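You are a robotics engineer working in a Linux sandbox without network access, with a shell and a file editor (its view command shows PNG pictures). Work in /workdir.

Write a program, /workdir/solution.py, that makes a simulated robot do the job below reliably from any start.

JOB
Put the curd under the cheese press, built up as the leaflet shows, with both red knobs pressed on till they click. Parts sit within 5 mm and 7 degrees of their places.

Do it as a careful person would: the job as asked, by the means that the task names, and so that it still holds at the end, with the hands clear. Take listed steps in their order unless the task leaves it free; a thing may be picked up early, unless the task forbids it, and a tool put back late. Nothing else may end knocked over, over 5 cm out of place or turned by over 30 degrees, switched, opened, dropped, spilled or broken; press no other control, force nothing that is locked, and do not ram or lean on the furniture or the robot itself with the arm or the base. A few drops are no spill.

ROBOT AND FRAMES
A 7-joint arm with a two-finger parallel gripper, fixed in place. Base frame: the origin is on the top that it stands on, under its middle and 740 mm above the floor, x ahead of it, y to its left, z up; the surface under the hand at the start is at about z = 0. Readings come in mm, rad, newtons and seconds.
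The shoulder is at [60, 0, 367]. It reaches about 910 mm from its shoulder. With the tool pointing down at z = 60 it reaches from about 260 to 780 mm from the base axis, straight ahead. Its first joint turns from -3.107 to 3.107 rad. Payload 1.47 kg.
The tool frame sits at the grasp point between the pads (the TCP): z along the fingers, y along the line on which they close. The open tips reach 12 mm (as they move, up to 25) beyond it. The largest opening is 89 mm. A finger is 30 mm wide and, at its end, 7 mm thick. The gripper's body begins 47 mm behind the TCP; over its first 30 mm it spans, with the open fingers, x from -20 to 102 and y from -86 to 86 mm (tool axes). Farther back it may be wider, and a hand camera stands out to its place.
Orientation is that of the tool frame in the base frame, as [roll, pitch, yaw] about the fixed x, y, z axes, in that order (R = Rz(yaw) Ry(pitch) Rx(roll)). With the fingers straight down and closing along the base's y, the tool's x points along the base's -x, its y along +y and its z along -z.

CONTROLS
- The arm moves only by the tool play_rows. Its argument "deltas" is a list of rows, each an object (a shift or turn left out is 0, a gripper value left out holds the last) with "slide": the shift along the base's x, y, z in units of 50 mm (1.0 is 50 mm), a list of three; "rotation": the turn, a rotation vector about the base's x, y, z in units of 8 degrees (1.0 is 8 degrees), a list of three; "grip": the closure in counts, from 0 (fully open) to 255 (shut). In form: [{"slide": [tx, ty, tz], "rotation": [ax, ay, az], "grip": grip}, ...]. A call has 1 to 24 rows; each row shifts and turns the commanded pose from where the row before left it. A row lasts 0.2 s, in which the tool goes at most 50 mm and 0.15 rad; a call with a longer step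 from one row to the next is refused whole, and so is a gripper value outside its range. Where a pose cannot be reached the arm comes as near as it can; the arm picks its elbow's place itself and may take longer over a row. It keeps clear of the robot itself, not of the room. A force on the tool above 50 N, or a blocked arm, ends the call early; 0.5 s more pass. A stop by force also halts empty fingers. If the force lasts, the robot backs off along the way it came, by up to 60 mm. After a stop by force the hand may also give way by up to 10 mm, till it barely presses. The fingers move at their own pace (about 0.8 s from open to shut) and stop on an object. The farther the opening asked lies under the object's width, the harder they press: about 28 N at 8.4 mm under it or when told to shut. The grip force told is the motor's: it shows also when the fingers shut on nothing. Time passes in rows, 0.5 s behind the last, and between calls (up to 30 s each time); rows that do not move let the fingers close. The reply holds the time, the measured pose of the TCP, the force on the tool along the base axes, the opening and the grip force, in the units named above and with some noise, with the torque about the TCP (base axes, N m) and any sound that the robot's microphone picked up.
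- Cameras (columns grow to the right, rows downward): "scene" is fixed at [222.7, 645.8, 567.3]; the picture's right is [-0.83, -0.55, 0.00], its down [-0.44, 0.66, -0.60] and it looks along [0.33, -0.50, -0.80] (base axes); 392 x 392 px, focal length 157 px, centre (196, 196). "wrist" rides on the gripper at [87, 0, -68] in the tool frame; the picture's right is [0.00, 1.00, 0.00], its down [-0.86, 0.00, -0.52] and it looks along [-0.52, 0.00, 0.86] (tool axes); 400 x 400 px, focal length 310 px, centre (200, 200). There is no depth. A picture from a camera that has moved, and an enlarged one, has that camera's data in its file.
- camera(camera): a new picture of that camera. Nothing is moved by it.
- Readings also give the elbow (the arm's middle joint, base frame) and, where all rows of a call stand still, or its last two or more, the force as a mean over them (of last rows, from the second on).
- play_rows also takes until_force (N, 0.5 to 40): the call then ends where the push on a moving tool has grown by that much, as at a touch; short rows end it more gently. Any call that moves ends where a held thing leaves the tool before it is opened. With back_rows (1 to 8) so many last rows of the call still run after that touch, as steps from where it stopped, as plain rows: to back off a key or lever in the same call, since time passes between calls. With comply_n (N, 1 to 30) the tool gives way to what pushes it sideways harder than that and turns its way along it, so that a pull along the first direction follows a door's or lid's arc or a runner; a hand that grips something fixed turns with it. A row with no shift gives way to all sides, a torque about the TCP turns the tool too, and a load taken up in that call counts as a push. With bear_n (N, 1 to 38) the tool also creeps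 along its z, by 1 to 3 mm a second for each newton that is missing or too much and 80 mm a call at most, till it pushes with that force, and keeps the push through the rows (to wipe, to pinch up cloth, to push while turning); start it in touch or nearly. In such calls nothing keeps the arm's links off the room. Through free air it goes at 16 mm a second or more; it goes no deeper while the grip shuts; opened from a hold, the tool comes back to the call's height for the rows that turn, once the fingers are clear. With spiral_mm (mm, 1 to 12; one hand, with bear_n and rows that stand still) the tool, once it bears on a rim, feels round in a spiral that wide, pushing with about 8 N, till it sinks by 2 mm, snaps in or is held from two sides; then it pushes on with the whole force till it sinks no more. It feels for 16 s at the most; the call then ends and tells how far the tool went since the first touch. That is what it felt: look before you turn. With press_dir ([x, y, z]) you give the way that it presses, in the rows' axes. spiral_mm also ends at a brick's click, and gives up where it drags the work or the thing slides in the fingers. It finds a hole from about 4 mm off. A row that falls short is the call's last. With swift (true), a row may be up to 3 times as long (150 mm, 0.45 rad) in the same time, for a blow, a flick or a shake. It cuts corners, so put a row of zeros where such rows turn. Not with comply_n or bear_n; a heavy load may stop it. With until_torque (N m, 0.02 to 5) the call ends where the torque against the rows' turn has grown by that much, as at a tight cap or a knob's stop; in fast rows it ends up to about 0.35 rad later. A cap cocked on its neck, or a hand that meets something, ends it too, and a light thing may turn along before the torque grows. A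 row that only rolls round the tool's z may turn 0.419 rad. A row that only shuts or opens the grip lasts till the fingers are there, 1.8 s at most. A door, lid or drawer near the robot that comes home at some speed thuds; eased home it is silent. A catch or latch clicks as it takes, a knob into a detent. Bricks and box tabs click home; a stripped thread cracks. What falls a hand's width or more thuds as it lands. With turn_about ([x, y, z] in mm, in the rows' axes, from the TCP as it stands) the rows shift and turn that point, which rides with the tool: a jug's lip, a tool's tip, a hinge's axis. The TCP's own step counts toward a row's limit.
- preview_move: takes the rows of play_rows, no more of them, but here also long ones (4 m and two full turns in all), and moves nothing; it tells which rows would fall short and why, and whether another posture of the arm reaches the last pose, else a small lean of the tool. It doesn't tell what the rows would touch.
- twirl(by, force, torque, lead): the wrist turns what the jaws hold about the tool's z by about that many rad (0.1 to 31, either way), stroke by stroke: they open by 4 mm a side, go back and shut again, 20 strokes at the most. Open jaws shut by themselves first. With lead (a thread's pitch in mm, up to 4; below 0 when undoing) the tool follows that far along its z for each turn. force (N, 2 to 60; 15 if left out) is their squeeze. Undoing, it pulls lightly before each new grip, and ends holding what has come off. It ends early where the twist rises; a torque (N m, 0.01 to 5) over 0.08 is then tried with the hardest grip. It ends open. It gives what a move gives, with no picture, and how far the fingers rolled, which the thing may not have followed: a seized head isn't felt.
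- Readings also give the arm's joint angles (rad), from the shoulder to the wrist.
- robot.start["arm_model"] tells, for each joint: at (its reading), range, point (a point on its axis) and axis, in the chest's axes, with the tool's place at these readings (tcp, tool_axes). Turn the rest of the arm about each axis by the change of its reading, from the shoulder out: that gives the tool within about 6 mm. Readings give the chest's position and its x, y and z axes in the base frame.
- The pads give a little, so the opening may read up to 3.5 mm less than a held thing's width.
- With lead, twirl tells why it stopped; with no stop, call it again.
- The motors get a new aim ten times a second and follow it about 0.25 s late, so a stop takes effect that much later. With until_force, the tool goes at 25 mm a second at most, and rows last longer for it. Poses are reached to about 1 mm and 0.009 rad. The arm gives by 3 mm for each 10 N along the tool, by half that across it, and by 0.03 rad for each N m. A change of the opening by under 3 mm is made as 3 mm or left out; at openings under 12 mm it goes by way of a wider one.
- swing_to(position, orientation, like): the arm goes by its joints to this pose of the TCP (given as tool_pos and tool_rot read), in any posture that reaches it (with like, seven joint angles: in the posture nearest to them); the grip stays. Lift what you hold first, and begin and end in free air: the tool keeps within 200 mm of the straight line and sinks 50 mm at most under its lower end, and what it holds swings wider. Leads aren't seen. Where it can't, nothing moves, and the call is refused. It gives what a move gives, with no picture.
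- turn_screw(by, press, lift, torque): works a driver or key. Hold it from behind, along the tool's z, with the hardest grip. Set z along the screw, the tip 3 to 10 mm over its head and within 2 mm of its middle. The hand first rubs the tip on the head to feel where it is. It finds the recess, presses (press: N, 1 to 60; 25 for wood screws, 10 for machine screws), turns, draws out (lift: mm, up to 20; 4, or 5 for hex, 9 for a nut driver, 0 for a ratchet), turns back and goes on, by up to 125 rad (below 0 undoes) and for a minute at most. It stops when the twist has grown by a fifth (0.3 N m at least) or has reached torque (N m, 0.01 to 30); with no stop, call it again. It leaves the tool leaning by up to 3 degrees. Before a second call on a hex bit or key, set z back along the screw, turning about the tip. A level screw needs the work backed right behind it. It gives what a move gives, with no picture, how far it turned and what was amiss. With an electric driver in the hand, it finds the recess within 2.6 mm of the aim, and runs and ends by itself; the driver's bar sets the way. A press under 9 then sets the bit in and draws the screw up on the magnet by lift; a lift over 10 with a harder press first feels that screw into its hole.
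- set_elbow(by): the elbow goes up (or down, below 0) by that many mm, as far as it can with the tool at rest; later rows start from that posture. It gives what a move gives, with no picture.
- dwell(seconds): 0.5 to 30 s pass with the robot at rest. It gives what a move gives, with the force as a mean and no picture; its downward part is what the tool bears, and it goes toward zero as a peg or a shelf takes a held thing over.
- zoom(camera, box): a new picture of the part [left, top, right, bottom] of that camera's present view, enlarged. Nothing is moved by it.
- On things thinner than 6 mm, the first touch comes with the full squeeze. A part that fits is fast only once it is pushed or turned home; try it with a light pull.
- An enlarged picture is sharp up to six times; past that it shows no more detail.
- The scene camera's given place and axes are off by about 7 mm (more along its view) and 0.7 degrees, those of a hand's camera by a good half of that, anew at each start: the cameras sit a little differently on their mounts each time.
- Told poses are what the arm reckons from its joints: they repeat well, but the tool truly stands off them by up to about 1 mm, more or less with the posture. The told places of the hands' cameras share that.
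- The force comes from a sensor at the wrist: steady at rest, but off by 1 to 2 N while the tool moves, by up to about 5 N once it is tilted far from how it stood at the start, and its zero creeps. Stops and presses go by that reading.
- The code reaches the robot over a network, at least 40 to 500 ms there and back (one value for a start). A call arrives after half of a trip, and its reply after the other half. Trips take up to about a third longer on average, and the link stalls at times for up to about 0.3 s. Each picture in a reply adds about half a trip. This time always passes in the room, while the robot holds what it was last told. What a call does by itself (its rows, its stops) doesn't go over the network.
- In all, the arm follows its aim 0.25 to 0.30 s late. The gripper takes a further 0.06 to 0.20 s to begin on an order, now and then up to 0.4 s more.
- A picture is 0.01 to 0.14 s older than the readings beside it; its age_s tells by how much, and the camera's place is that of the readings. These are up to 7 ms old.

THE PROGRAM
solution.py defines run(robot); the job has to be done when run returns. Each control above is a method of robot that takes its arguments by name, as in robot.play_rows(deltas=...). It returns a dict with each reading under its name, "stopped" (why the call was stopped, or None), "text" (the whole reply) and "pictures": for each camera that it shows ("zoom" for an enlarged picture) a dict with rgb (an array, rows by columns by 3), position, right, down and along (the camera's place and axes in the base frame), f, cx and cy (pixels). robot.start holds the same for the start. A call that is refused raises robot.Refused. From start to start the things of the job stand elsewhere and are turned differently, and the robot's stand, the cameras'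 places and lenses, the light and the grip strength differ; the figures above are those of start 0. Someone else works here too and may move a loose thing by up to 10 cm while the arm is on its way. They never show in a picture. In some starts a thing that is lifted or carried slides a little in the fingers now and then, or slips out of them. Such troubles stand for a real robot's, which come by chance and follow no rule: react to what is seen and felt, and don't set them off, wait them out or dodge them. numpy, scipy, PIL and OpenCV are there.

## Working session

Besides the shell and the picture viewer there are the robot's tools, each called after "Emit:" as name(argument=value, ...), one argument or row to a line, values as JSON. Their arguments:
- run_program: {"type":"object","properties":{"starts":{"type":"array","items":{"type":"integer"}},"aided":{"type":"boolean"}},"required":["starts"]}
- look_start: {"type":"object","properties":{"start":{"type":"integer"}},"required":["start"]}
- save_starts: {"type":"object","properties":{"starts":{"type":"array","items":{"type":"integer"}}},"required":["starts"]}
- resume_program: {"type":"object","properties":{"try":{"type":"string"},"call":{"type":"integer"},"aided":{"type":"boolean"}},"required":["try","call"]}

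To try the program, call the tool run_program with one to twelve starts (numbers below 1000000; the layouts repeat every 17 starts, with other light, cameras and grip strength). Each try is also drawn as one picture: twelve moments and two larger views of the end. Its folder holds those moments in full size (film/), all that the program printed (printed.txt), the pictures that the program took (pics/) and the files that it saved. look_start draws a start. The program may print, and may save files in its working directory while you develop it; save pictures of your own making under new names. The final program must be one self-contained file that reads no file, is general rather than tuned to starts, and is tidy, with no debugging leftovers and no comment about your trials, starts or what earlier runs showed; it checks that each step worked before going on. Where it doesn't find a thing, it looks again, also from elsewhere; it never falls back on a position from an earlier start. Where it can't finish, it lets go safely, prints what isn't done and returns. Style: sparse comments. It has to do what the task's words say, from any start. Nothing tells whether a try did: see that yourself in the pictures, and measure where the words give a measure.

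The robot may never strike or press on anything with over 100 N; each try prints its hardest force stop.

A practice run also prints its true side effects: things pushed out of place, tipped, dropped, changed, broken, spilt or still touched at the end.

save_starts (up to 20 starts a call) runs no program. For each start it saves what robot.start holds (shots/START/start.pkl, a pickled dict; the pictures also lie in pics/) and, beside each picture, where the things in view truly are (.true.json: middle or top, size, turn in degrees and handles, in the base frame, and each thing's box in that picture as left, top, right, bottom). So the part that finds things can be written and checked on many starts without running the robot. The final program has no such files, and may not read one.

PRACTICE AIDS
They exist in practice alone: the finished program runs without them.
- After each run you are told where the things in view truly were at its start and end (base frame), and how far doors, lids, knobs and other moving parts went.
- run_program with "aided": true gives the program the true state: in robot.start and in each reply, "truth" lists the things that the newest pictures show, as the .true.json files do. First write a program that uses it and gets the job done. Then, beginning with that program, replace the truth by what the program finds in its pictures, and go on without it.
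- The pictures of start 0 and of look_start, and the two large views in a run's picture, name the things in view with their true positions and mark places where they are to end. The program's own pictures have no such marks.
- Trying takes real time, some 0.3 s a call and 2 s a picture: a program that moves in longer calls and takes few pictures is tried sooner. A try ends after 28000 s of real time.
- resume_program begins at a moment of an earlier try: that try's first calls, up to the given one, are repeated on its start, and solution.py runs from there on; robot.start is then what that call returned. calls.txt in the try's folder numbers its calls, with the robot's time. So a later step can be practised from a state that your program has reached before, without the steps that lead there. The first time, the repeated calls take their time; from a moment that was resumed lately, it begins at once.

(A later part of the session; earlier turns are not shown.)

```bash
cd /workdir/dev; sed -n 330,400p h_job.py; cat g_bench.py
```

```text
                self.shunned.append(self.grasp and self.grasp.hold)
                if len(self.shunned) > 7:
                    raise
        self.inspect()

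    def give_up(self):
        """Sets down whatever is still held, opens the hand and raises it."""
        arm = self.arm
        try:
            if self.holding():
                self.recover()
        except (Trouble, self.robot.Refused):
            arm.feel(-UP, [(max(10.0, arm.aim.p[2]), 5)], 4)
            arm.grip(self.grasp.opening)
        arm.shift(UP * 100, 0.5)


def run(robot):
    builder = Builder(robot)
    try:
        builder.build()
    except Exception as trouble:
        builder.give_up()
        print(f'Stopped: {trouble}. Not done:', ', '.join(step.name for step in STEPS[builder.done:]) or 'the last check')
# ---------------------------------------------------------------- keeping track of the things

SURE, LIKELY, FAINT = 0.52, 0.3, 0.14
HOMES = {'first guide rod': Pose((-205, 65, 14)), 'second guide rod': Pose((205, 65, 14)),
         'pressing bar': Pose((335, -40, 24), spin(np.pi / 2)), 'tie bar': Pose((150, -190, 24))}


class Bench:
    """What is known of the things on the table, and the moves and looks that keep it up to date."""

    def __init__(self, robot):
        self.robot, self.arm, self.mount = robot, Arm(robot), Pose()
        self.focal = robot.start['pictures']['wrist']['f']
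        self.board, self.holders, self.base, self.leaflet = (
            Thing(*a) for a in (('board', BOARD), ('holders', HOLDERS), ('base', BASE), ('leaflet', LEAFLET)))
        self.fixtures = [Thing('stand', STAND, Pose()), self.board, self.holders, self.base, self.leaflet]
        self.parts = [Thing(step.name, step.shape) for step in STEPS]
        self.held, self.in_hand, self.droop, self.moved = None, None, 0.0, set()
        self.sides = itertools.cycle((0, 0.9, -0.9, 0.45, 1.8, -0.45, -1.8))

    def things(self, *but):
        return [t for t in self.fixtures + self.parts if t.pose is not None and t is not self.held and t not in but]

    def ideal(self, n):
        return Pose(self.base.pose.at((STEPS[n].x, 0, BASE_HEIGHT + STEPS[n].seat)), spin(self.base.pose.yaw))

    def check(self, stopped):
        if stopped:
            raise Trouble(stopped)

    def route_to(self, target):
        arm = self.arm
        load = self.in_hand.at(self.held.shape.skin) if self.held else None
        if self.held and self.droop:
            load = np.vstack([load, load - self.droop * arm.pose.R[2]])
        return find_route(arm.aim, target, hand_spheres(arm.opening), self.things(), load, 0.75 if self.held else 1.0)

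    def go(self, target):
        for attempt in range(4):
            if self.arm.tangled() or attempt == 2:
                self.arm.untangle(430 + (self.held.shape.reach / 2 if self.held else 0), self.route_to)
            stopped = self.arm.travel(self.route_to(target))
            if stopped != FELL_SHORT:
                break
        self.check(stopped)

    def picture(self, around=None, reach=0.0):
        """A wrist picture, enlarged round a point if one is given."""
        if around is not None:
            local = (self.arm.pose @ CAMERA_MOUNT @ self.mount).local(around)
            half = int(np.clip(reach * self.focal / local[2], 34, 200))
            left, top = np.clip(200 + self.focal * local[:2] / local[2] - half, 0, 400 - 2 * half).astype(int).tolist()
            picture = self.robot.zoom(camera='wrist', box=[left, top, left + 2 * half, top + 2 * half])['pictures']['zoom']
        else:
            picture = self.robot.camera(camera='wrist')['pictures']['wrist']
        return View(picture, self.mount, self.arm.width)

    def face(self, target, distance, yaw=0.0, pitch=0.5, but=None):
        """Points the wrist camera at the target, as nearly from this side as there is room and a clear sight."""
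        options = list(itertools.product(np.arange(-2.6, 2.7, 0.325), (-0.2, 0, 0.25, 0.5, 0.75), (1, 1.3, 1.7)))
        turns = [hand_turn(bearing(target) + a, b) for a, b, _ in options]
        poses = [Pose(target - R @ CAMERA_MOUNT.at(vec(0, -0.08, 1) * distance * c), R)
                 for R, (_, _, c) in zip(turns, options)]
        P, R = stack(poses)
        gaps, spare = clearance(P, R, hand_spheres(self.arm.opening), self.things()), arm_posture(P, R).spare
        costs = vec(*(abs(a - yaw) + 2 * abs(b - pitch) + 3 * c for a, b, c in options)) + 20 / np.maximum(spare, 1)
        costs[(gaps < 15) | ((P[:, 2] < 335) & (self.leaflet.pose is None))] = np.inf
        for n in np.argsort(costs)[:np.isfinite(costs).sum()]:
            eye = poses[n].at(CAMERA_MOUNT.p)
            if not any(thing.hides(target[None], eye)[0] for thing in self.things(but) if thing.distance(target) > 0):
                try:
                    self.route_to(poses[n])
                except Trouble:
                    continue
                self.go(poses[n])
                return True
        return False

    def look(self, target, distance, **side):
        return [self.picture()] if self.face(target, distance, **side) else []

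    def overview(self, yaw=0.0):
        """Pictures of the whole board and the table round it."""
        places = [(-350, -50), (-120, -50), (120, -50), (350, -50), (210, 120), (-210, 120)]
        places = [self.board.pose.at((x, y, 60)) for x, y in places]
        return sum((self.look(place, 400, yaw=yaw) for place in places), [])

    def rise(self):
        """Takes the hand up over everything and turns it to the middle of its last joint's range."""
        arm = self.arm
        self.check(arm.shift(UP * max(0.0, 360 - arm.aim.p[2])))
        twist, top = arm.reply['joint angles'][6], arm.aim
        self.check(arm.follow([Pose(top.p, spin(twist * s) @ top.R) for s in eased(0, abs(twist))]))
        arm.raise_elbow()

    def locate_board(self):
        views = [View(picture) for picture in self.robot.start['pictures'].values()]
        for heading in (0, 0.9, -0.9, None):
            self.board.pose = find_board(views)
            if self.board.pose:
                return
            if heading is not None:
                views += self.look(SHOULDER * [1, 1, 0] + spin(heading) @ vec(450, 0, 14), 500)
        raise Trouble('the board was not found')

    def locate_base(self, views):
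        frame = self.board.pose
        places = grid(frame, (-50, -50), (51, 51)) + UP * BOARD_TOP
        options = [(frame.R @ spin(yaw), places) for yaw in np.arange(-0.1, 0.11, 0.025)]
        guess = guesses(self.base, views, [], options, 1, 1)
        if not guess:
            return False
        base, self.mount = calibrate(views, guess[0], [], self.mount, 7)
        self.base.pose = base.pose
        self.board.pose = self.holders.pose = Pose(base.pose.p * [1, 1, 0], spin(base.pose.yaw))
        return match(base, views) > LIKELY

    def locate_leaflet(self, views):
        places = grid(self.board.pose, (-300, 60), (300, 330), 8)
        options = [(self.board.pose.R @ spin(yaw), places) for yaw in np.arange(-0.52, 0.53, 0.04)]
        score, found = search(self.leaflet, views, self.things(self.board, self.holders), options, 5)
        if score > LIKELY:
            self.leaflet.pose = found.pose
        return score > LIKELY

    def spot(self, part, views, places, tumbled, **effort):
        """Searches the pictures for a part resting at one of the places; tells how sure the find is."""
        if part.shape is ROD and tumbled:
            options = fallen_rods(views, self.things(part))
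        else:
            options = resting(part.shape, places, views, self.board, self.base, tumbled or part.shape is KNOB)
        return search(part, views, self.things(part), options, **effort)

    def table(self):
        return grid(self.board.pose, (-540, -255), (560, 270))

    def survey(self):
        """Finds the board, the base, the leaflet and all the parts, and measures the wrist camera's mount."""
        self.rise()
        self.locate_board()
        views = self.overview()
        for yaw in (0.9, -0.9, None):
            if self.locate_base(views) and self.locate_leaflet(views):
                break
            if yaw is None:
                raise Trouble('the base or the leaflet was not found')
            views += self.overview(yaw)
        for part in self.parts:
            if part.name in HOMES:
                found = fit(part.moved_to(self.board.pose @ HOMES[part.name]), views, self.things(), 3)
                part.pose = found.pose if match(found, views, self.things()) > LIKELY else None
        for part in sorted(self.parts, key=lambda p: -p.shape.width):
            if part.name not in HOMES:
                score, found = self.spot(part, views, self.table(), False)
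                part.pose = found.pose if score > LIKELY else None
        near = sum((self.look(self.base.pose.at(UP * BASE_HEIGHT), 220, yaw=yaw, pitch=0.0)
                    for yaw in (-2.3, -0.8, 0.8, 2.3)), [])
        base, self.mount = calibrate(views + near, self.base, self.things(self.base), self.mount, 2.5)
        self.base.pose = base.pose
        board = fit(self.board, views, self.things(self.board), 2, (30, 30, 0.01, 1e-4, 1e-4, 0.3))
        self.board.pose = self.holders.pose = board.pose
        for thing in self.parts + [self.leaflet]:
            if thing.pose is not None:
                thing.pose = self.refit(thing, views, 2.5).pose
        for part in self.parts:
            if part.pose is None:
                self.hunt(part, views, self.table())
            elif part.pose.tilt > 0.1 and self.face(part.middle, 150 + part.shape.reach, pitch=0.3, but=part):
                self.confirm(part)

    def refit(self, thing, views, spread):
        others = [other for other in self.things() if other.name != thing.name]
        return fit(thing, views, others, spread, freedom(thing))

    def close_ups(self, part, end=235):
        """Enlarged pictures of a part that the wrist camera faces; for a rod also of one end."""
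        views = [self.picture(part.middle, part.shape.reach + 22)]
        return views + [self.picture(part.pose.at(UP * end), 50)] if part.shape is ROD else views

    def find_near(self, part, views, expected):
        """The best fit to close-ups of a part that is about where it is thought to be."""
        found, others = self.refit(part, views, 4), self.things(part)
        if part.shape is KNOB or match(found, views, others) < 0.58:
            places = grid(Pose(part.middle), (-14, -14), (15, 15), 2)
            score, rival = self.spot(part, views, places, not expected or part.pose.tilt > 0.8, count=80, alike=80)
            if score > likeness(found, views, others) + 0.06 * (part.shape is not KNOB):
                found = rival
        if match(found, views, others) < 0.58:
            rivals = [fit(start, views, others, spread, PERCHED, rounds=16) for start in (part, found) for spread in (4, 10)]
            found = max([found, *rivals], key=lambda t: likeness(t, views, others) + 0.06 * (t is found))
        return found

    def confirm(self, part, expected=True, earlier=()):
        """Measures a part that the wrist camera faces; tells whether it is there."""
        views, others = self.close_ups(part) + list(earlier), self.things(part)
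        found = find_fallen(part, views, others) if has_fallen(part) else self.find_near(part, views, expected)
        stayed = expected and np.linalg.norm(found.middle - part.middle) < 5
        sure = SURE if part.name in HOMES else SURE - 0.12
        there = likeness(found, views, others) > sure or match(found, views, others) > (LIKELY if stayed else 0.65)
        if not there or not (stayed or has_room(found, others)):
            return False
        part.pose = found.pose
        return True

    def verify(self, part, pose, expected):
        """Looks closely, from two sides, whether the part is in or near this pose."""
        part.pose, distance = pose, 150 + part.shape.reach
        earlier = self.close_ups(part) if self.face(part.middle, distance, 1.0, 0.2, part) else []
        if not (self.face(part.middle, distance, -1.0, 0.2, part) and self.confirm(part, expected, earlier)):
            part.pose = None
        return part.pose is not None

    def hunt(self, part, views, places):
        """Looks closely at the best finds in these pictures; tells whether one of them is the part."""
        for tumbled in (False, True, True):
            score, found = self.spot(part, views, places, tumbled, alike=6)
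            if score > FAINT and self.verify(part, found.pose, False):
                return True
            if found and tumbled:
                places = places[np.hypot(*(places - found.middle)[:, :2].T) > 25]
        return False

    def seek(self, part):
        """Looks for a part round its last known place, then all over the table."""
        n, last, part.pose = self.parts.index(part), part.pose, None
        known = [self.ideal(n)] + [last] * (last is not None)
        known += [self.board.pose @ HOMES[part.name]] if part.name in HOMES else []
        self.moved.discard(part)
        self.arm.grip(FULL_OPEN)
        views, others = [], self.things()
        for attempt in range(0 if last else 2, 5):
            if attempt < 2:
                middle = last.at(part.shape.middle) * [1, 1, 0]
                views += self.look(middle + UP * 60, 320, yaw=1.2 * attempt)
                places = grid(Pose(middle), (-170, -170), (170, 170))
            else:
                views, places = self.overview(next(self.sides)), self.table()
            if not views:
                continue
            for pose in known:
                found = self.refit(part.moved_to(pose), views, 2)
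                if likeness(found, views, others) > LIKELY + 0.1 and self.verify(part, found.pose, True):
                    return
            if self.hunt(part, views, places):
                return
        raise Trouble('it was not found')
```

```bash
cd /workdir/dev; cat f_plan.py d_vis.py
```

```text
# ---------------------------------------------------------------- choosing grasps

HOVER, LIFT = 85.0, 30.0
WEIGHTS = (LARGE, MEDIUM, SMALL)
TWO_WAYS_UP = (TIE_BAR, *WEIGHTS)


class Hold:
    """A way to hold a part: the tool's pose in the part's frame, the width between the pads, and a cost.

    The pads meet the contact point so far from their tips (bite) and from their middle (aside)."""

    def __init__(self, contact, width, R, bite, aside, cost, tight=False):
        self.tool = Pose(contact - R @ vec(aside, 0, tip_reach(width) - bite), R)
        self.contact, self.width, self.cost, self.tight = contact, width, cost, tight
        self.pitch = np.arctan2(R[2, 0], -R[2, 2]) if abs(R[2, 1]) < 0.5 else np.pi


def holds(shape, lying=False):
    all_round = np.radians(np.arange(-180, 180, 7.5))
    steep = all_round[(all_round > -0.55) & (all_round < 0.95)]
    half_turn = all_round[24:]

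    def family(contact, width, bites, yaws=(0,), pitches=steep, asides=(0,), cost=0.0, frame=EYE):
        return [Hold(vec(*contact), width, frame @ hand_turn(yaw, pitch), bite, aside,
                     cost + 0.25 * (bites[0] - bite) + 0.3 * abs(aside), aside != 0)
                for yaw, pitch, bite, aside in itertools.product(yaws, pitches, bites, asides)]

    def from_above(top, width, depths, yaw=0.0, cost=0.0):
        """Holds over a top edge; the less of the pads they cover, the more they cost."""
        pad = np.array(list(itertools.product(np.arange(-14.5, 15), [0], -np.arange(0.5, 30))))
        for pitch, depth in itertools.product(steep, depths):
            R = hand_turn(yaw, pitch)
            under = (pad @ R[2]).min() + depth - 0.5 - pad @ R[2]
            aside, _, z = pad[under > 0].mean(0)
            shortfall = 30 * depths[0] / (under > 0).sum() - 1
            yield Hold(top - UP * under[under > 0].mean(), width, R, -z, aside,
                       cost + 0.6 + shortfall * (8 if shape is DISH else 4))

    def by_wall(r, z, width, depths, yaws=(0,), cost=0.0):
        return [hold for yaw in yaws for side in (-r, r)
                for hold in from_above(spin(yaw) @ vec(0, side, z), width, depths, yaw, cost)]

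    def across(length, bites):
        line = np.outer(np.arange(length) + 0.5, UP)
        result = []
        for hold in family(UP * length / 2, 2 * shape.width, bites, pitches=all_round, asides=(0, -4, 4, -8, 8, -11, 11)):
            x, _, z = hold.tool.local(line).T
            covered = ((np.abs(x) < 13) & (z < tip_reach(hold.width) - 2)).sum()
            hold.cost += 12 / max(covered, 1)
            result += [hold] * int(covered >= 5)
        return result

    if shape is DISH:
        return by_wall(53.8, 20, 4.5, (14.5, 12, 9))
    if shape is RACK:
        return [*from_above(UP * 14, 5, (10, 8)), *by_wall(48.5, 26, 6, (17, 11, 7), half_turn[::2], 3)]
    if shape is HOOP:
        return by_wall(42, 75, 6, (22, 17, 12))
    if shape is FOLLOWER:
        return family((0, 0, 47), 36, (13, 8, 4), pitches=all_round)
    if shape is ROD:
        return across(230, (5, 2)) + across(130, (5,)) if lying else family((0, 0, 215), 16, (10, 5, 2))
    if shape is PRESS_BAR:
        return family((0, 0, 45), 10, (15, 8), half_turn)
    if shape is TIE_BAR:
        return [*from_above(vec(25, 0, 14), 28, (14, 11)), *from_above(UP * 14, 28, (14, 11), cost=3)]
    if shape is KNOB:
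        return across(16, (8, 5.5, 3, 0.5, -2)) + family((0, 0, 10), 20, (8, 5, 2), (0, np.pi), [0], (0, -5, 5), 3,
                                                         turn(np.pi / 2 * EYE[0]))
    return across(shape.height, shape.height / 2 - vec(2.5, 5, 7.5, 10))


HOLDS = {shape: holds(shape) for shape in (DISH, RACK, HOOP, FOLLOWER, ROD, PRESS_BAR, TIE_BAR, LARGE, MEDIUM, SMALL, KNOB)}
LYING_ROD_HOLDS = holds(ROD, True)


def lookalikes(shape, pose):
    """The poses in which the part looks as it does in this one."""
    turns = [EYE, spin(np.pi)]
    if shape.round:
        heading = np.arctan2(pose.axis[1], pose.axis[0]) if np.hypot(*pose.axis[:2]) > 0.03 else bearing(pose.p)
        pose = Pose(pose.p, leaning_to(pose.axis) @ spin(heading) if pose.axis[2] > 0 else
                    leaning_to(-pose.axis) @ hand_turn(heading))
        turns = spin(np.radians(np.arange(0, 360, 15)))
    poses = [pose @ Pose(R=R) for R in turns]
    if shape in TWO_WAYS_UP:
        poses += [p @ Pose(2 * shape.middle, hand_turn(0)) for p in poses]
    return poses


def opening_for(width, play):
    return min(FULL_OPEN, max(width + 2 * play, 14))


def hold_costs(shape, choices, poses, things, play, rise, daring=0.0):
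    """The cost of each hold with the part in each pose: of coming and going along the fingers, and of rising."""
    costs = np.full((len(choices), len(poses)), np.inf)
    (tool_p, tool_R), (part_p, part_R) = stack([hold.tool for hold in choices]), stack(poses)
    P, R = np.einsum('kij,nj->nki', part_R, tool_p) + part_p, np.einsum('kij,njl->nkil', part_R, tool_R)
    widths, part = vec(*(hold.width for hold in choices))[:, None], Thing('', shape, Pose())
    for width in np.unique(widths):
        i, k = np.nonzero((widths == width) & (R[..., 2, 2] < -0.3) & (R[..., 2, 0] > -0.65)
                          & (np.abs(R[..., 2, 1]) < 0.7))
        spheres, shut = hand_spheres(opening_for(width, play), width), hand_spheres(width)[8:]
        own = (part.distance(np.einsum('nij,mj->nmi', tool_R, spheres[:, :3]) + tool_p[:, None]) - spheres[:, 3]).min(1)
        i, k = i[own[i] > 0], k[own[i] > 0]
        gaps, spare = np.full(len(i), 40.0), np.full(len(i), 99.0)
        for back, up in ((0, 0), (8, 0), (35, 0), (60, 0), (HOVER, 0), (0, rise / 2), (0, rise)):
            if len(i):
                p, r = P[i, k] - back * R[i, k, :, 2] + up * UP, R[i, k]
                posture = arm_posture(p, r)
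                hand = spheres if back or up else np.vstack([spheres, shut])
                gap = clearance(p, r, hand, things, posture=posture) + daring
                gaps = np.minimum(gaps, gap if back or up else np.where(gap > 0.8, 4 + 3 * gap, 0))
                spare = np.minimum(spare, posture.spare)
                keep = gaps > 1
                i, k, gaps, spare = i[keep], k[keep], gaps[keep], spare[keep]
        if len(i):
            twist = arm_posture(P[i, k], R[i, k]).twist
            costs[i, k] = (30 / gaps + 40 / spare + 3 * np.arccos(np.clip(-R[i, k, 2, 2], -1, 1)) ** 2
                           + 8 * R[i, k, 2, 1] ** 2 + 0.05 * twist ** 4 + 0.1 * np.abs(twist))
    return costs


class Grasp:
    """A hold, with the part's pose where it is picked and where it is put."""

    def __init__(self, cost, hold, start, goal, play):
        self.cost, self.hold, self.start, self.goal = cost, hold, start, goal
        self.opening = opening_for(hold.width, play)
        self.tool = start @ hold.tool
        self.hover = self.tool.shifted(-HOVER * self.tool.axis)


class Picks:
    """The ways to pick a part up where it lies. They favour the hand's present turn and shun holds that failed.

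    Daring is how much of the hand's margin they may use up."""

    def __init__(self, part, things, hand=None, shunned=(), daring=0.0):
        self.shape, self.things, self.hand, self.daring = part.shape, things, hand, daring
        self.holds = LYING_ROD_HOLDS if has_fallen(part) else HOLDS[part.shape]
        self.shunned = [hold for hold in shunned if hold in self.holds]
        self.starts, self.tiers = lookalikes(part.shape, part.pose), {}

    def tier(self, tight):
        if tight not in self.tiers:
            play, choices = (3 if tight else 6), [h for h in self.holds if tight or not h.tight]
            costs = hold_costs(self.shape, choices, self.starts, self.things, play, LIFT, self.daring)
            usable = np.flatnonzero(np.isfinite(costs).any(1))
            choices, costs = [choices[n] for n in usable], costs[usable]
            if self.hand is not None and choices:
                costs += 1.5 * np.array([[np.abs(s.R @ h.tool.R - self.hand).sum() > 0.15 for s in self.starts]
                                         for h in choices])
            extra = [h.cost + 2 * tight + 3 * sum(h.width == s.width and abs(h.pitch - s.pitch) < 0.2 for s in self.shunned)
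                     for h in choices]
            self.tiers[tight] = play, choices, costs + vec(*extra)[:, None]
        return self.tiers[tight]

    def ease(self):
        """The cost of the best pick."""
        cost = self.tier(False)[2].min(initial=np.inf)
        return cost if cost < 9 else min(cost, self.tier(True)[2].min(initial=np.inf))

    def towards(self, goals, rise=LIFT, pitches=(-4, 4), things=None):
        """The best grasp that takes the part to one of the goals, or None."""
        best = None
        for tight in (False, True):
            if best and best.cost < 15:
                break
            play, choices, picks = self.tier(tight)
            rows = [n for n in np.argsort(picks.min(1)) if pitches[0] < choices[n].pitch < pitches[1]
                    and any((goal.R @ choices[n].tool.R)[2, 2] < -0.3 for goal in goals)][:90]
            if rows:
                places = hold_costs(self.shape, [choices[n] for n in rows], goals, things or self.things, play, rise)
                totals = picks[rows].min(1) + places.min(1)
                m = totals.argmin()
                if totals[m] < (best.cost if best else np.inf):
                    n = rows[m]
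                    best = Grasp(totals[m], choices[n], self.starts[picks[n].argmin()], goals[places[m].argmin()], play)
        return best


def free_spots(shape, board, things):
    """Places on the board with room for the part and the hand, the best first and well apart."""
    room = min(shape.width, 56)
    inset = room + 22
    spots = grid(board.pose, (inset - 390, inset - 220), (391 - inset, 101 - inset), 12)
    low, high = (np.min([t.distance(spots + UP * z) for t in things if t is not board], axis=0) for z in (26, 150))
    low -= room
    scores = np.minimum(low, 60) + 0.4 * np.minimum(high, 130) - 0.3 * np.maximum(np.abs(radius(spots) - 450) - 80, 0)
    chosen = []
    for n in np.argsort(-scores):
        if low[n] > 12 and len(chosen) < 8 and all(np.linalg.norm(spots[n] - other) > 50 for other in chosen):
            chosen.append(spots[n])
    return chosen


def set_down(picks, spots, lean, useful=None):
    """The best grasp that sets the part down on one of the spots, leaning by this much from upright."""
    shape, best, yaws = picks.shape, None, np.radians(np.arange(-180, 180, 15))
    if 1 < lean < 2:
        yaws = yaws[np.abs(np.abs(yaws) - 1.57) < 0.3 if shape is ROD else np.abs(yaws) < 1.7]
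    for spot in spots:
        turns = [spin(bearing(spot) + yaw) @ turn(lean * EYE[1]) @ spin(roll) for yaw in yaws
                 for roll in ((0,) if lean in (0, np.pi) else np.arange(4) * np.pi / 2)]
        goals = [Pose(spot - (R @ shape.middle) * [1, 1, 0] + UP * (BOARD_TOP - (shape.skin @ R[2]).min()), R)
                 for R in turns]
        goals = [goal for goal in goals
                 if all(t.distance(goal.at(shape.skin)).min() > 8 for t in picks.things if t.shape is not BOARD)]
        if useful:
            goals = list(filter(useful, goals))
        if shape in TWO_WAYS_UP:
            goals += [goal @ Pose(2 * shape.middle, hand_turn(0)) for goal in goals]
        grasp = picks.towards(goals)
        if grasp and (best is None or grasp.cost < best.cost - 2):
            best = grasp
        if best and best.cost < picks.ease() + 10:
            break
    return best


def better_place(part, picks, spots, moved):
    """A grasp that sets the part down more upright than it is or, if it hasn't been moved yet, just nearer."""
    tilt = np.pi - part.pose.tilt if part.shape in TWO_WAYS_UP and part.pose.tilt > 2 else part.pose.tilt
    leans = [0, 0.26, 0.45] + [np.pi / 2, np.pi / 2 + 0.3, np.pi - 0.3, np.pi] * (part.shape in (KNOB, FOLLOWER))
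    for lean in leans:
        if lean < tilt - 0.6 or not moved:
            grasp = set_down(picks, spots, lean)
            if grasp:
                return grasp
    return None


class Step:
    """A part's place: off the base's middle, over the base's top, and how far it is guided on the way down."""

    def __init__(self, name, shape, x, seat, guided, pitches=(-0.55, 0.7)):
        self.name, self.shape, self.x, self.seat, self.guided, self.pitches = name, shape, x, seat, guided, pitches


STEPS = [Step('whey dish', DISH, 0, 0, 10), Step('draining rack', RACK, 0, 4, 16), Step('curd hoop', HOOP, 0, 18, 12),
         Step('follower', FOLLOWER, 0, 63, 30),
         Step('first guide rod', ROD, -ROD_SPAN, -24, 24, (-0.7, 0.7)),
         Step('second guide rod', ROD, ROD_SPAN, -24, 24, (-0.7, 0.7)),
         Step('pressing bar', PRESS_BAR, 0, 122, 111, (-0.55, 0.95)), Step('large weight', LARGE, 0, 138, 60),
         Step('medium weight', MEDIUM, 0, 160, 38), Step('small weight', SMALL, 0, 178, 20),
         Step('tie bar', TIE_BAR, 0, 207.5, 25.5),
         Step('first knob', KNOB, -ROD_SPAN, 221.5, 11.5, (-0.3, 0.3)),
         Step('second knob', KNOB, ROD_SPAN, 221.5, 11.5, (-0.3, 0.3))]


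# ---------------------------------------------------------------- pictures

LEVEL, LEANING = (30, 30, 1.5, 0.002, 0.002, 0.3), (20, 20, 2, 0.3, 0.3, 0.3)
PERCHED, ROOTED = (30, 30, 20, 0.4, 0.4, 0.4), (0.1, 0.1, 0.1, 0.05, 0.05, 1)


class View:
    """A picture with its camera. The mount is the camera's measured offset from its told place."""

    def __init__(self, picture, mount=None, opening=None):
        axes = np.c_[picture['right'], picture['down'], picture['along']]
        self.told = Pose(picture['position'], Rotation.from_matrix(axes).as_matrix())
        self.camera = self.told @ mount if mount else self.told
        self.tool = self.told @ CAMERA_MOUNT.inverse()
        self.f, self.centre = picture['f'], vec(picture['cx'], picture['cy']) - 0.5
        self.size = picture['rgb'].shape[0]
        self.colour = cv2.GaussianBlur(np.log(picture['rgb'].astype(np.float32) + 20), (0, 0), 0.9)
        self.gx, self.gy = (cv2.Sobel(self.colour, -1, *order, scale=0.125) for order in ((1, 0), (0, 1)))
        self.fingers = [] if opening is None else finger_boxes(opening)

    def project(self, points):
        local = self.camera.local(points)
        depth = np.maximum(local[..., 2], 1)
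        return self.centre + self.f * local[..., :2] / depth[..., None], depth

    def shows(self, points, things=()):
        flat = points.reshape(-1, 3)
        uv, depth = self.project(flat)
        seen = (depth > 30) & (uv > 2).all(1) & (uv < self.size - 3).all(1)
        for box in self.fingers:
            local = self.tool.local(flat[seen])
            seen[seen] = ~box.blocks(local, self.tool.local(self.camera.p) - local)
        for thing in things:
            if seen.any():
                rays, to = unit(flat[seen] - self.camera.p), thing.middle - self.camera.p
                if (to @ to - (rays @ to) ** 2).min() < thing.shape.reach ** 2:
                    seen[seen] = ~thing.hides(flat[seen], self.camera.p)
        return seen.reshape(points.shape[:-1])

    @staticmethod
    def sample(image, uv):
        flat = uv.reshape(-1, 2).astype(np.float32)
        grid = np.vstack([flat, np.zeros((-len(flat) % 512 + 512, 2), np.float32)]).reshape(-1, 512, 2)
        values = cv2.remap(image, grid, None, cv2.INTER_LINEAR, borderMode=cv2.BORDER_REPLICATE)
        return values.reshape(-1, *image.shape[2:])[:len(flat)].reshape(uv.shape[:-1] + image.shape[2:])

    def tints(self, points):
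        """Log red and log blue against green, and the brightness, at these points."""
        red, green, blue = np.moveaxis(self.sample(self.colour, self.project(points)[0]), -1, 0)
        return red - green, blue - green, green

    def normals(self, points, tangents):
        uv, depth = self.project(points)
        along = unit(self.project(points + tangents)[0] - uv)
        return uv, np.stack([-along[..., 1], along[..., 0]], -1), depth

    def contrast(self, uv, normals):
        """The change of colour along the normals, and how much like a clean edge that is, from 0 to 1."""
        gx, gy = self.sample(self.gx, uv), self.sample(self.gy, uv)
        across = ((gx * normals[..., :1] + gy * normals[..., 1:]) ** 2).sum(-1)
        total = (gx * gx + gy * gy).sum(-1) + 1e-9
        return np.sqrt(across), across / (across + 0.022 ** 2) * (across / total) ** 8

    def edge_field(self, blur):
        """The edges as vectors at twice their normals' angle, blurred by so many pixels."""
        xx, xy, yy = ((a * b).sum(-1) for a, b in ((self.gx, self.gx), (self.gx, self.gy), (self.gy, self.gy)))
        field = np.dstack([xx - yy, 2 * xy]) / (xx + yy + 0.022 ** 2)[..., None]
        return cv2.GaussianBlur(field, (0, 0), blur) * max(1.0, blur / 2)

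    def edges_near(self, uv, normals, spread):
        """Offsets in pixels of the edges along each normal, and their weights, which fall off with the spread."""
        stride = max(1.0, spread / 6)
        count = int(2.5 * spread / stride) + 2
        offsets = np.arange(-count, count + 1) * stride
        slope, quality = self.contrast(uv[:, None] + offsets[:, None] * normals[:, None], normals[:, None])
        before, here, after = slope[:, :-2], slope[:, 1:-1], slope[:, 2:]
        peaks = (here > before) & (here >= after)
        places = offsets[1:-1] + np.where(peaks, 0.5 * stride * (after - before) / (2 * here - before - after + 1e-9), 0)
        return places, peaks * quality[:, 1:-1] * np.exp(-0.5 * (places / spread) ** 2)


def visible_edges(thing, view, others):
    """The thing's edge points and directions, in its own frame, that this view shows."""
    points, tangents = thing.shape.outline(thing.pose.local(view.camera.p))
    seen = view.shows(thing.pose.at(points), [thing, *others])
    return points[seen], tangents[seen]


def edge_pull(view, points, tangents, spread):
    """For each point: how far its edge is off in pixels, with what weight, and the pixels per mm of its shift."""
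    uv, normals, depth = view.normals(points, tangents)
    spread = max(0.8, spread * view.f / np.median(depth))
    places, weights = view.edges_near(uv, normals, spread)
    total = weights.sum(1)
    miss = (weights * places).sum(1) / (total + 1e-9)
    gain = np.c_[normals * view.f, -((uv - view.centre) * normals).sum(1)] / depth[:, None] @ view.camera.R.T
    return miss, total / (total + 0.25) / spread ** 2, gain, weights.max(1)


def match(thing, views, others=()):
    """The share of the thing's visible edges that the pictures bear out."""
    hits = []
    for view in views:
        points, tangents = visible_edges(thing, view, others)
        if len(points):
            hits.extend(edge_pull(view, thing.pose.at(points), tangents @ thing.pose.R.T, 0.5)[3])
    return np.sum(hits) / (len(hits) + 4)


def fit(thing, views, others=(), spread=4.0, loose=LEVEL, axes=EYE, rounds=10, pivot=None):
    """Draws the thing's edges onto those of the pictures.

    Loose bounds the shifts of its pivot along the axes and its turns about them."""
    frame, pivot = np.kron(np.eye(2), axes), thing.shape.middle if pivot is None else pivot
    stiffness, moved = frame * (4 / np.square(loose)) @ frame.T, np.zeros(6)
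    for i, width in enumerate(np.r_[np.geomspace(spread, 0.4, rounds - 2), 0.4, 0.4]):
        if i % 3 == 0:
            outlines = [visible_edges(thing, view, others) for view in views]
        middle, normal, pull = thing.pose.at(pivot), stiffness, -stiffness @ moved
        for view, (points, tangents) in zip(views, outlines):
            if len(points):
                points = thing.pose.at(points)
                miss, weight, gain, _ = edge_pull(view, points, tangents @ thing.pose.R.T, width)
                weight *= min(1.0, thing.shape.trust / len(points))
                jacobian = np.c_[gain, np.cross(points - middle, gain)]
                normal = normal + jacobian.T * weight @ jacobian
                pull = pull + jacobian.T @ (weight * miss)
        step = 1.4 ** (i < rounds - 2) * np.linalg.solve(normal, pull)
        if thing.shape.round:
            step[3:] -= (step[3:] @ thing.pose.axis) * thing.pose.axis
        moved += step
        R = turn(step[3:]) @ thing.pose.R
        thing = thing.moved_to(Pose(middle + step[:3] - R @ pivot, R))
    return thing


def find_board(views):
    """The board's rough place, from its blue in pictures laid flat. None if they don't show it."""
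    cell, half = 6.0, 170
    axis = np.arange(-half, half + 1) * cell
    ground = np.stack(np.broadcast_arrays(axis[None], axis[:, None], BOARD_TOP), -1)
    evidence = np.zeros(ground.shape[:2], np.float32)
    for view in views:
        red, blue, _ = view.tints(ground)
        evidence += view.shows(ground) * (1.0 * (blue - red > 0.12) * (red < -0.05) - 1.0 * (blue - red < -0.4))
    evidence, best = np.clip(evidence, -1, 1), (0, None)
    patch = ground[half - 80:half + 81, half - 80:half + 81]
    for yaw in np.radians(np.arange(0, 360, 2)):
        x, y, _ = np.moveaxis(patch @ spin(yaw), -1, 0)
        outside = np.maximum(np.abs(x) - 390, np.abs(y + 60) - 160)
        pattern = np.where((np.abs(x) < 120) & (np.abs(y) < 75), -1, (outside < 0) - 0.5 * (np.abs(outside - 20) < 20))
        _, score, _, (i, j) = cv2.minMaxLoc(cv2.filter2D(evidence, -1, pattern.astype(np.float32)))
        if score > best[0]:
            best = score, Pose((axis[i], axis[j], 0), spin(yaw))
    return best[1] if best[0] > 2000 else None


def calibrate(views, base, others, mount, spread):
    """Fits the wrist camera's mount and the base's place together, from pictures taken all round the base."""
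    stiffness = np.diag(4 / np.square([30, 30, 1, 0.001, 0.001, 0.3, 6, 6, 6, 0.02, 0.02, 0.02]))
    moved = np.zeros(12)
    for width in np.r_[np.geomspace(spread, 0.4, 14), 0.4, 0.4]:
        normal, pull = stiffness.copy(), -stiffness @ moved
        for view in views:
            view.camera = view.told @ mount
            points, tangents = visible_edges(base, view, others)
            if len(points) > 20:
                points = base.pose.at(points)
                miss, weight, gain, _ = edge_pull(view, points, tangents @ base.pose.R.T, width)
                local = gain @ view.camera.R
                jacobian = np.c_[gain, np.cross(points - base.pose.p, gain), -local,
                                 -np.cross(view.camera.local(points), local)]
                normal += jacobian.T * weight @ jacobian
                pull += jacobian.T @ (weight * miss)
        step = np.linalg.solve(normal, pull)
        moved += step
        base = base.moved_to(Pose(base.pose.p + step[:3], turn(step[3:6]) @ base.pose.R))
        mount = mount @ Pose(step[6:9], turn(step[9:]))
    for view in views:
        view.camera = view.told @ mount
    return base, mount
```

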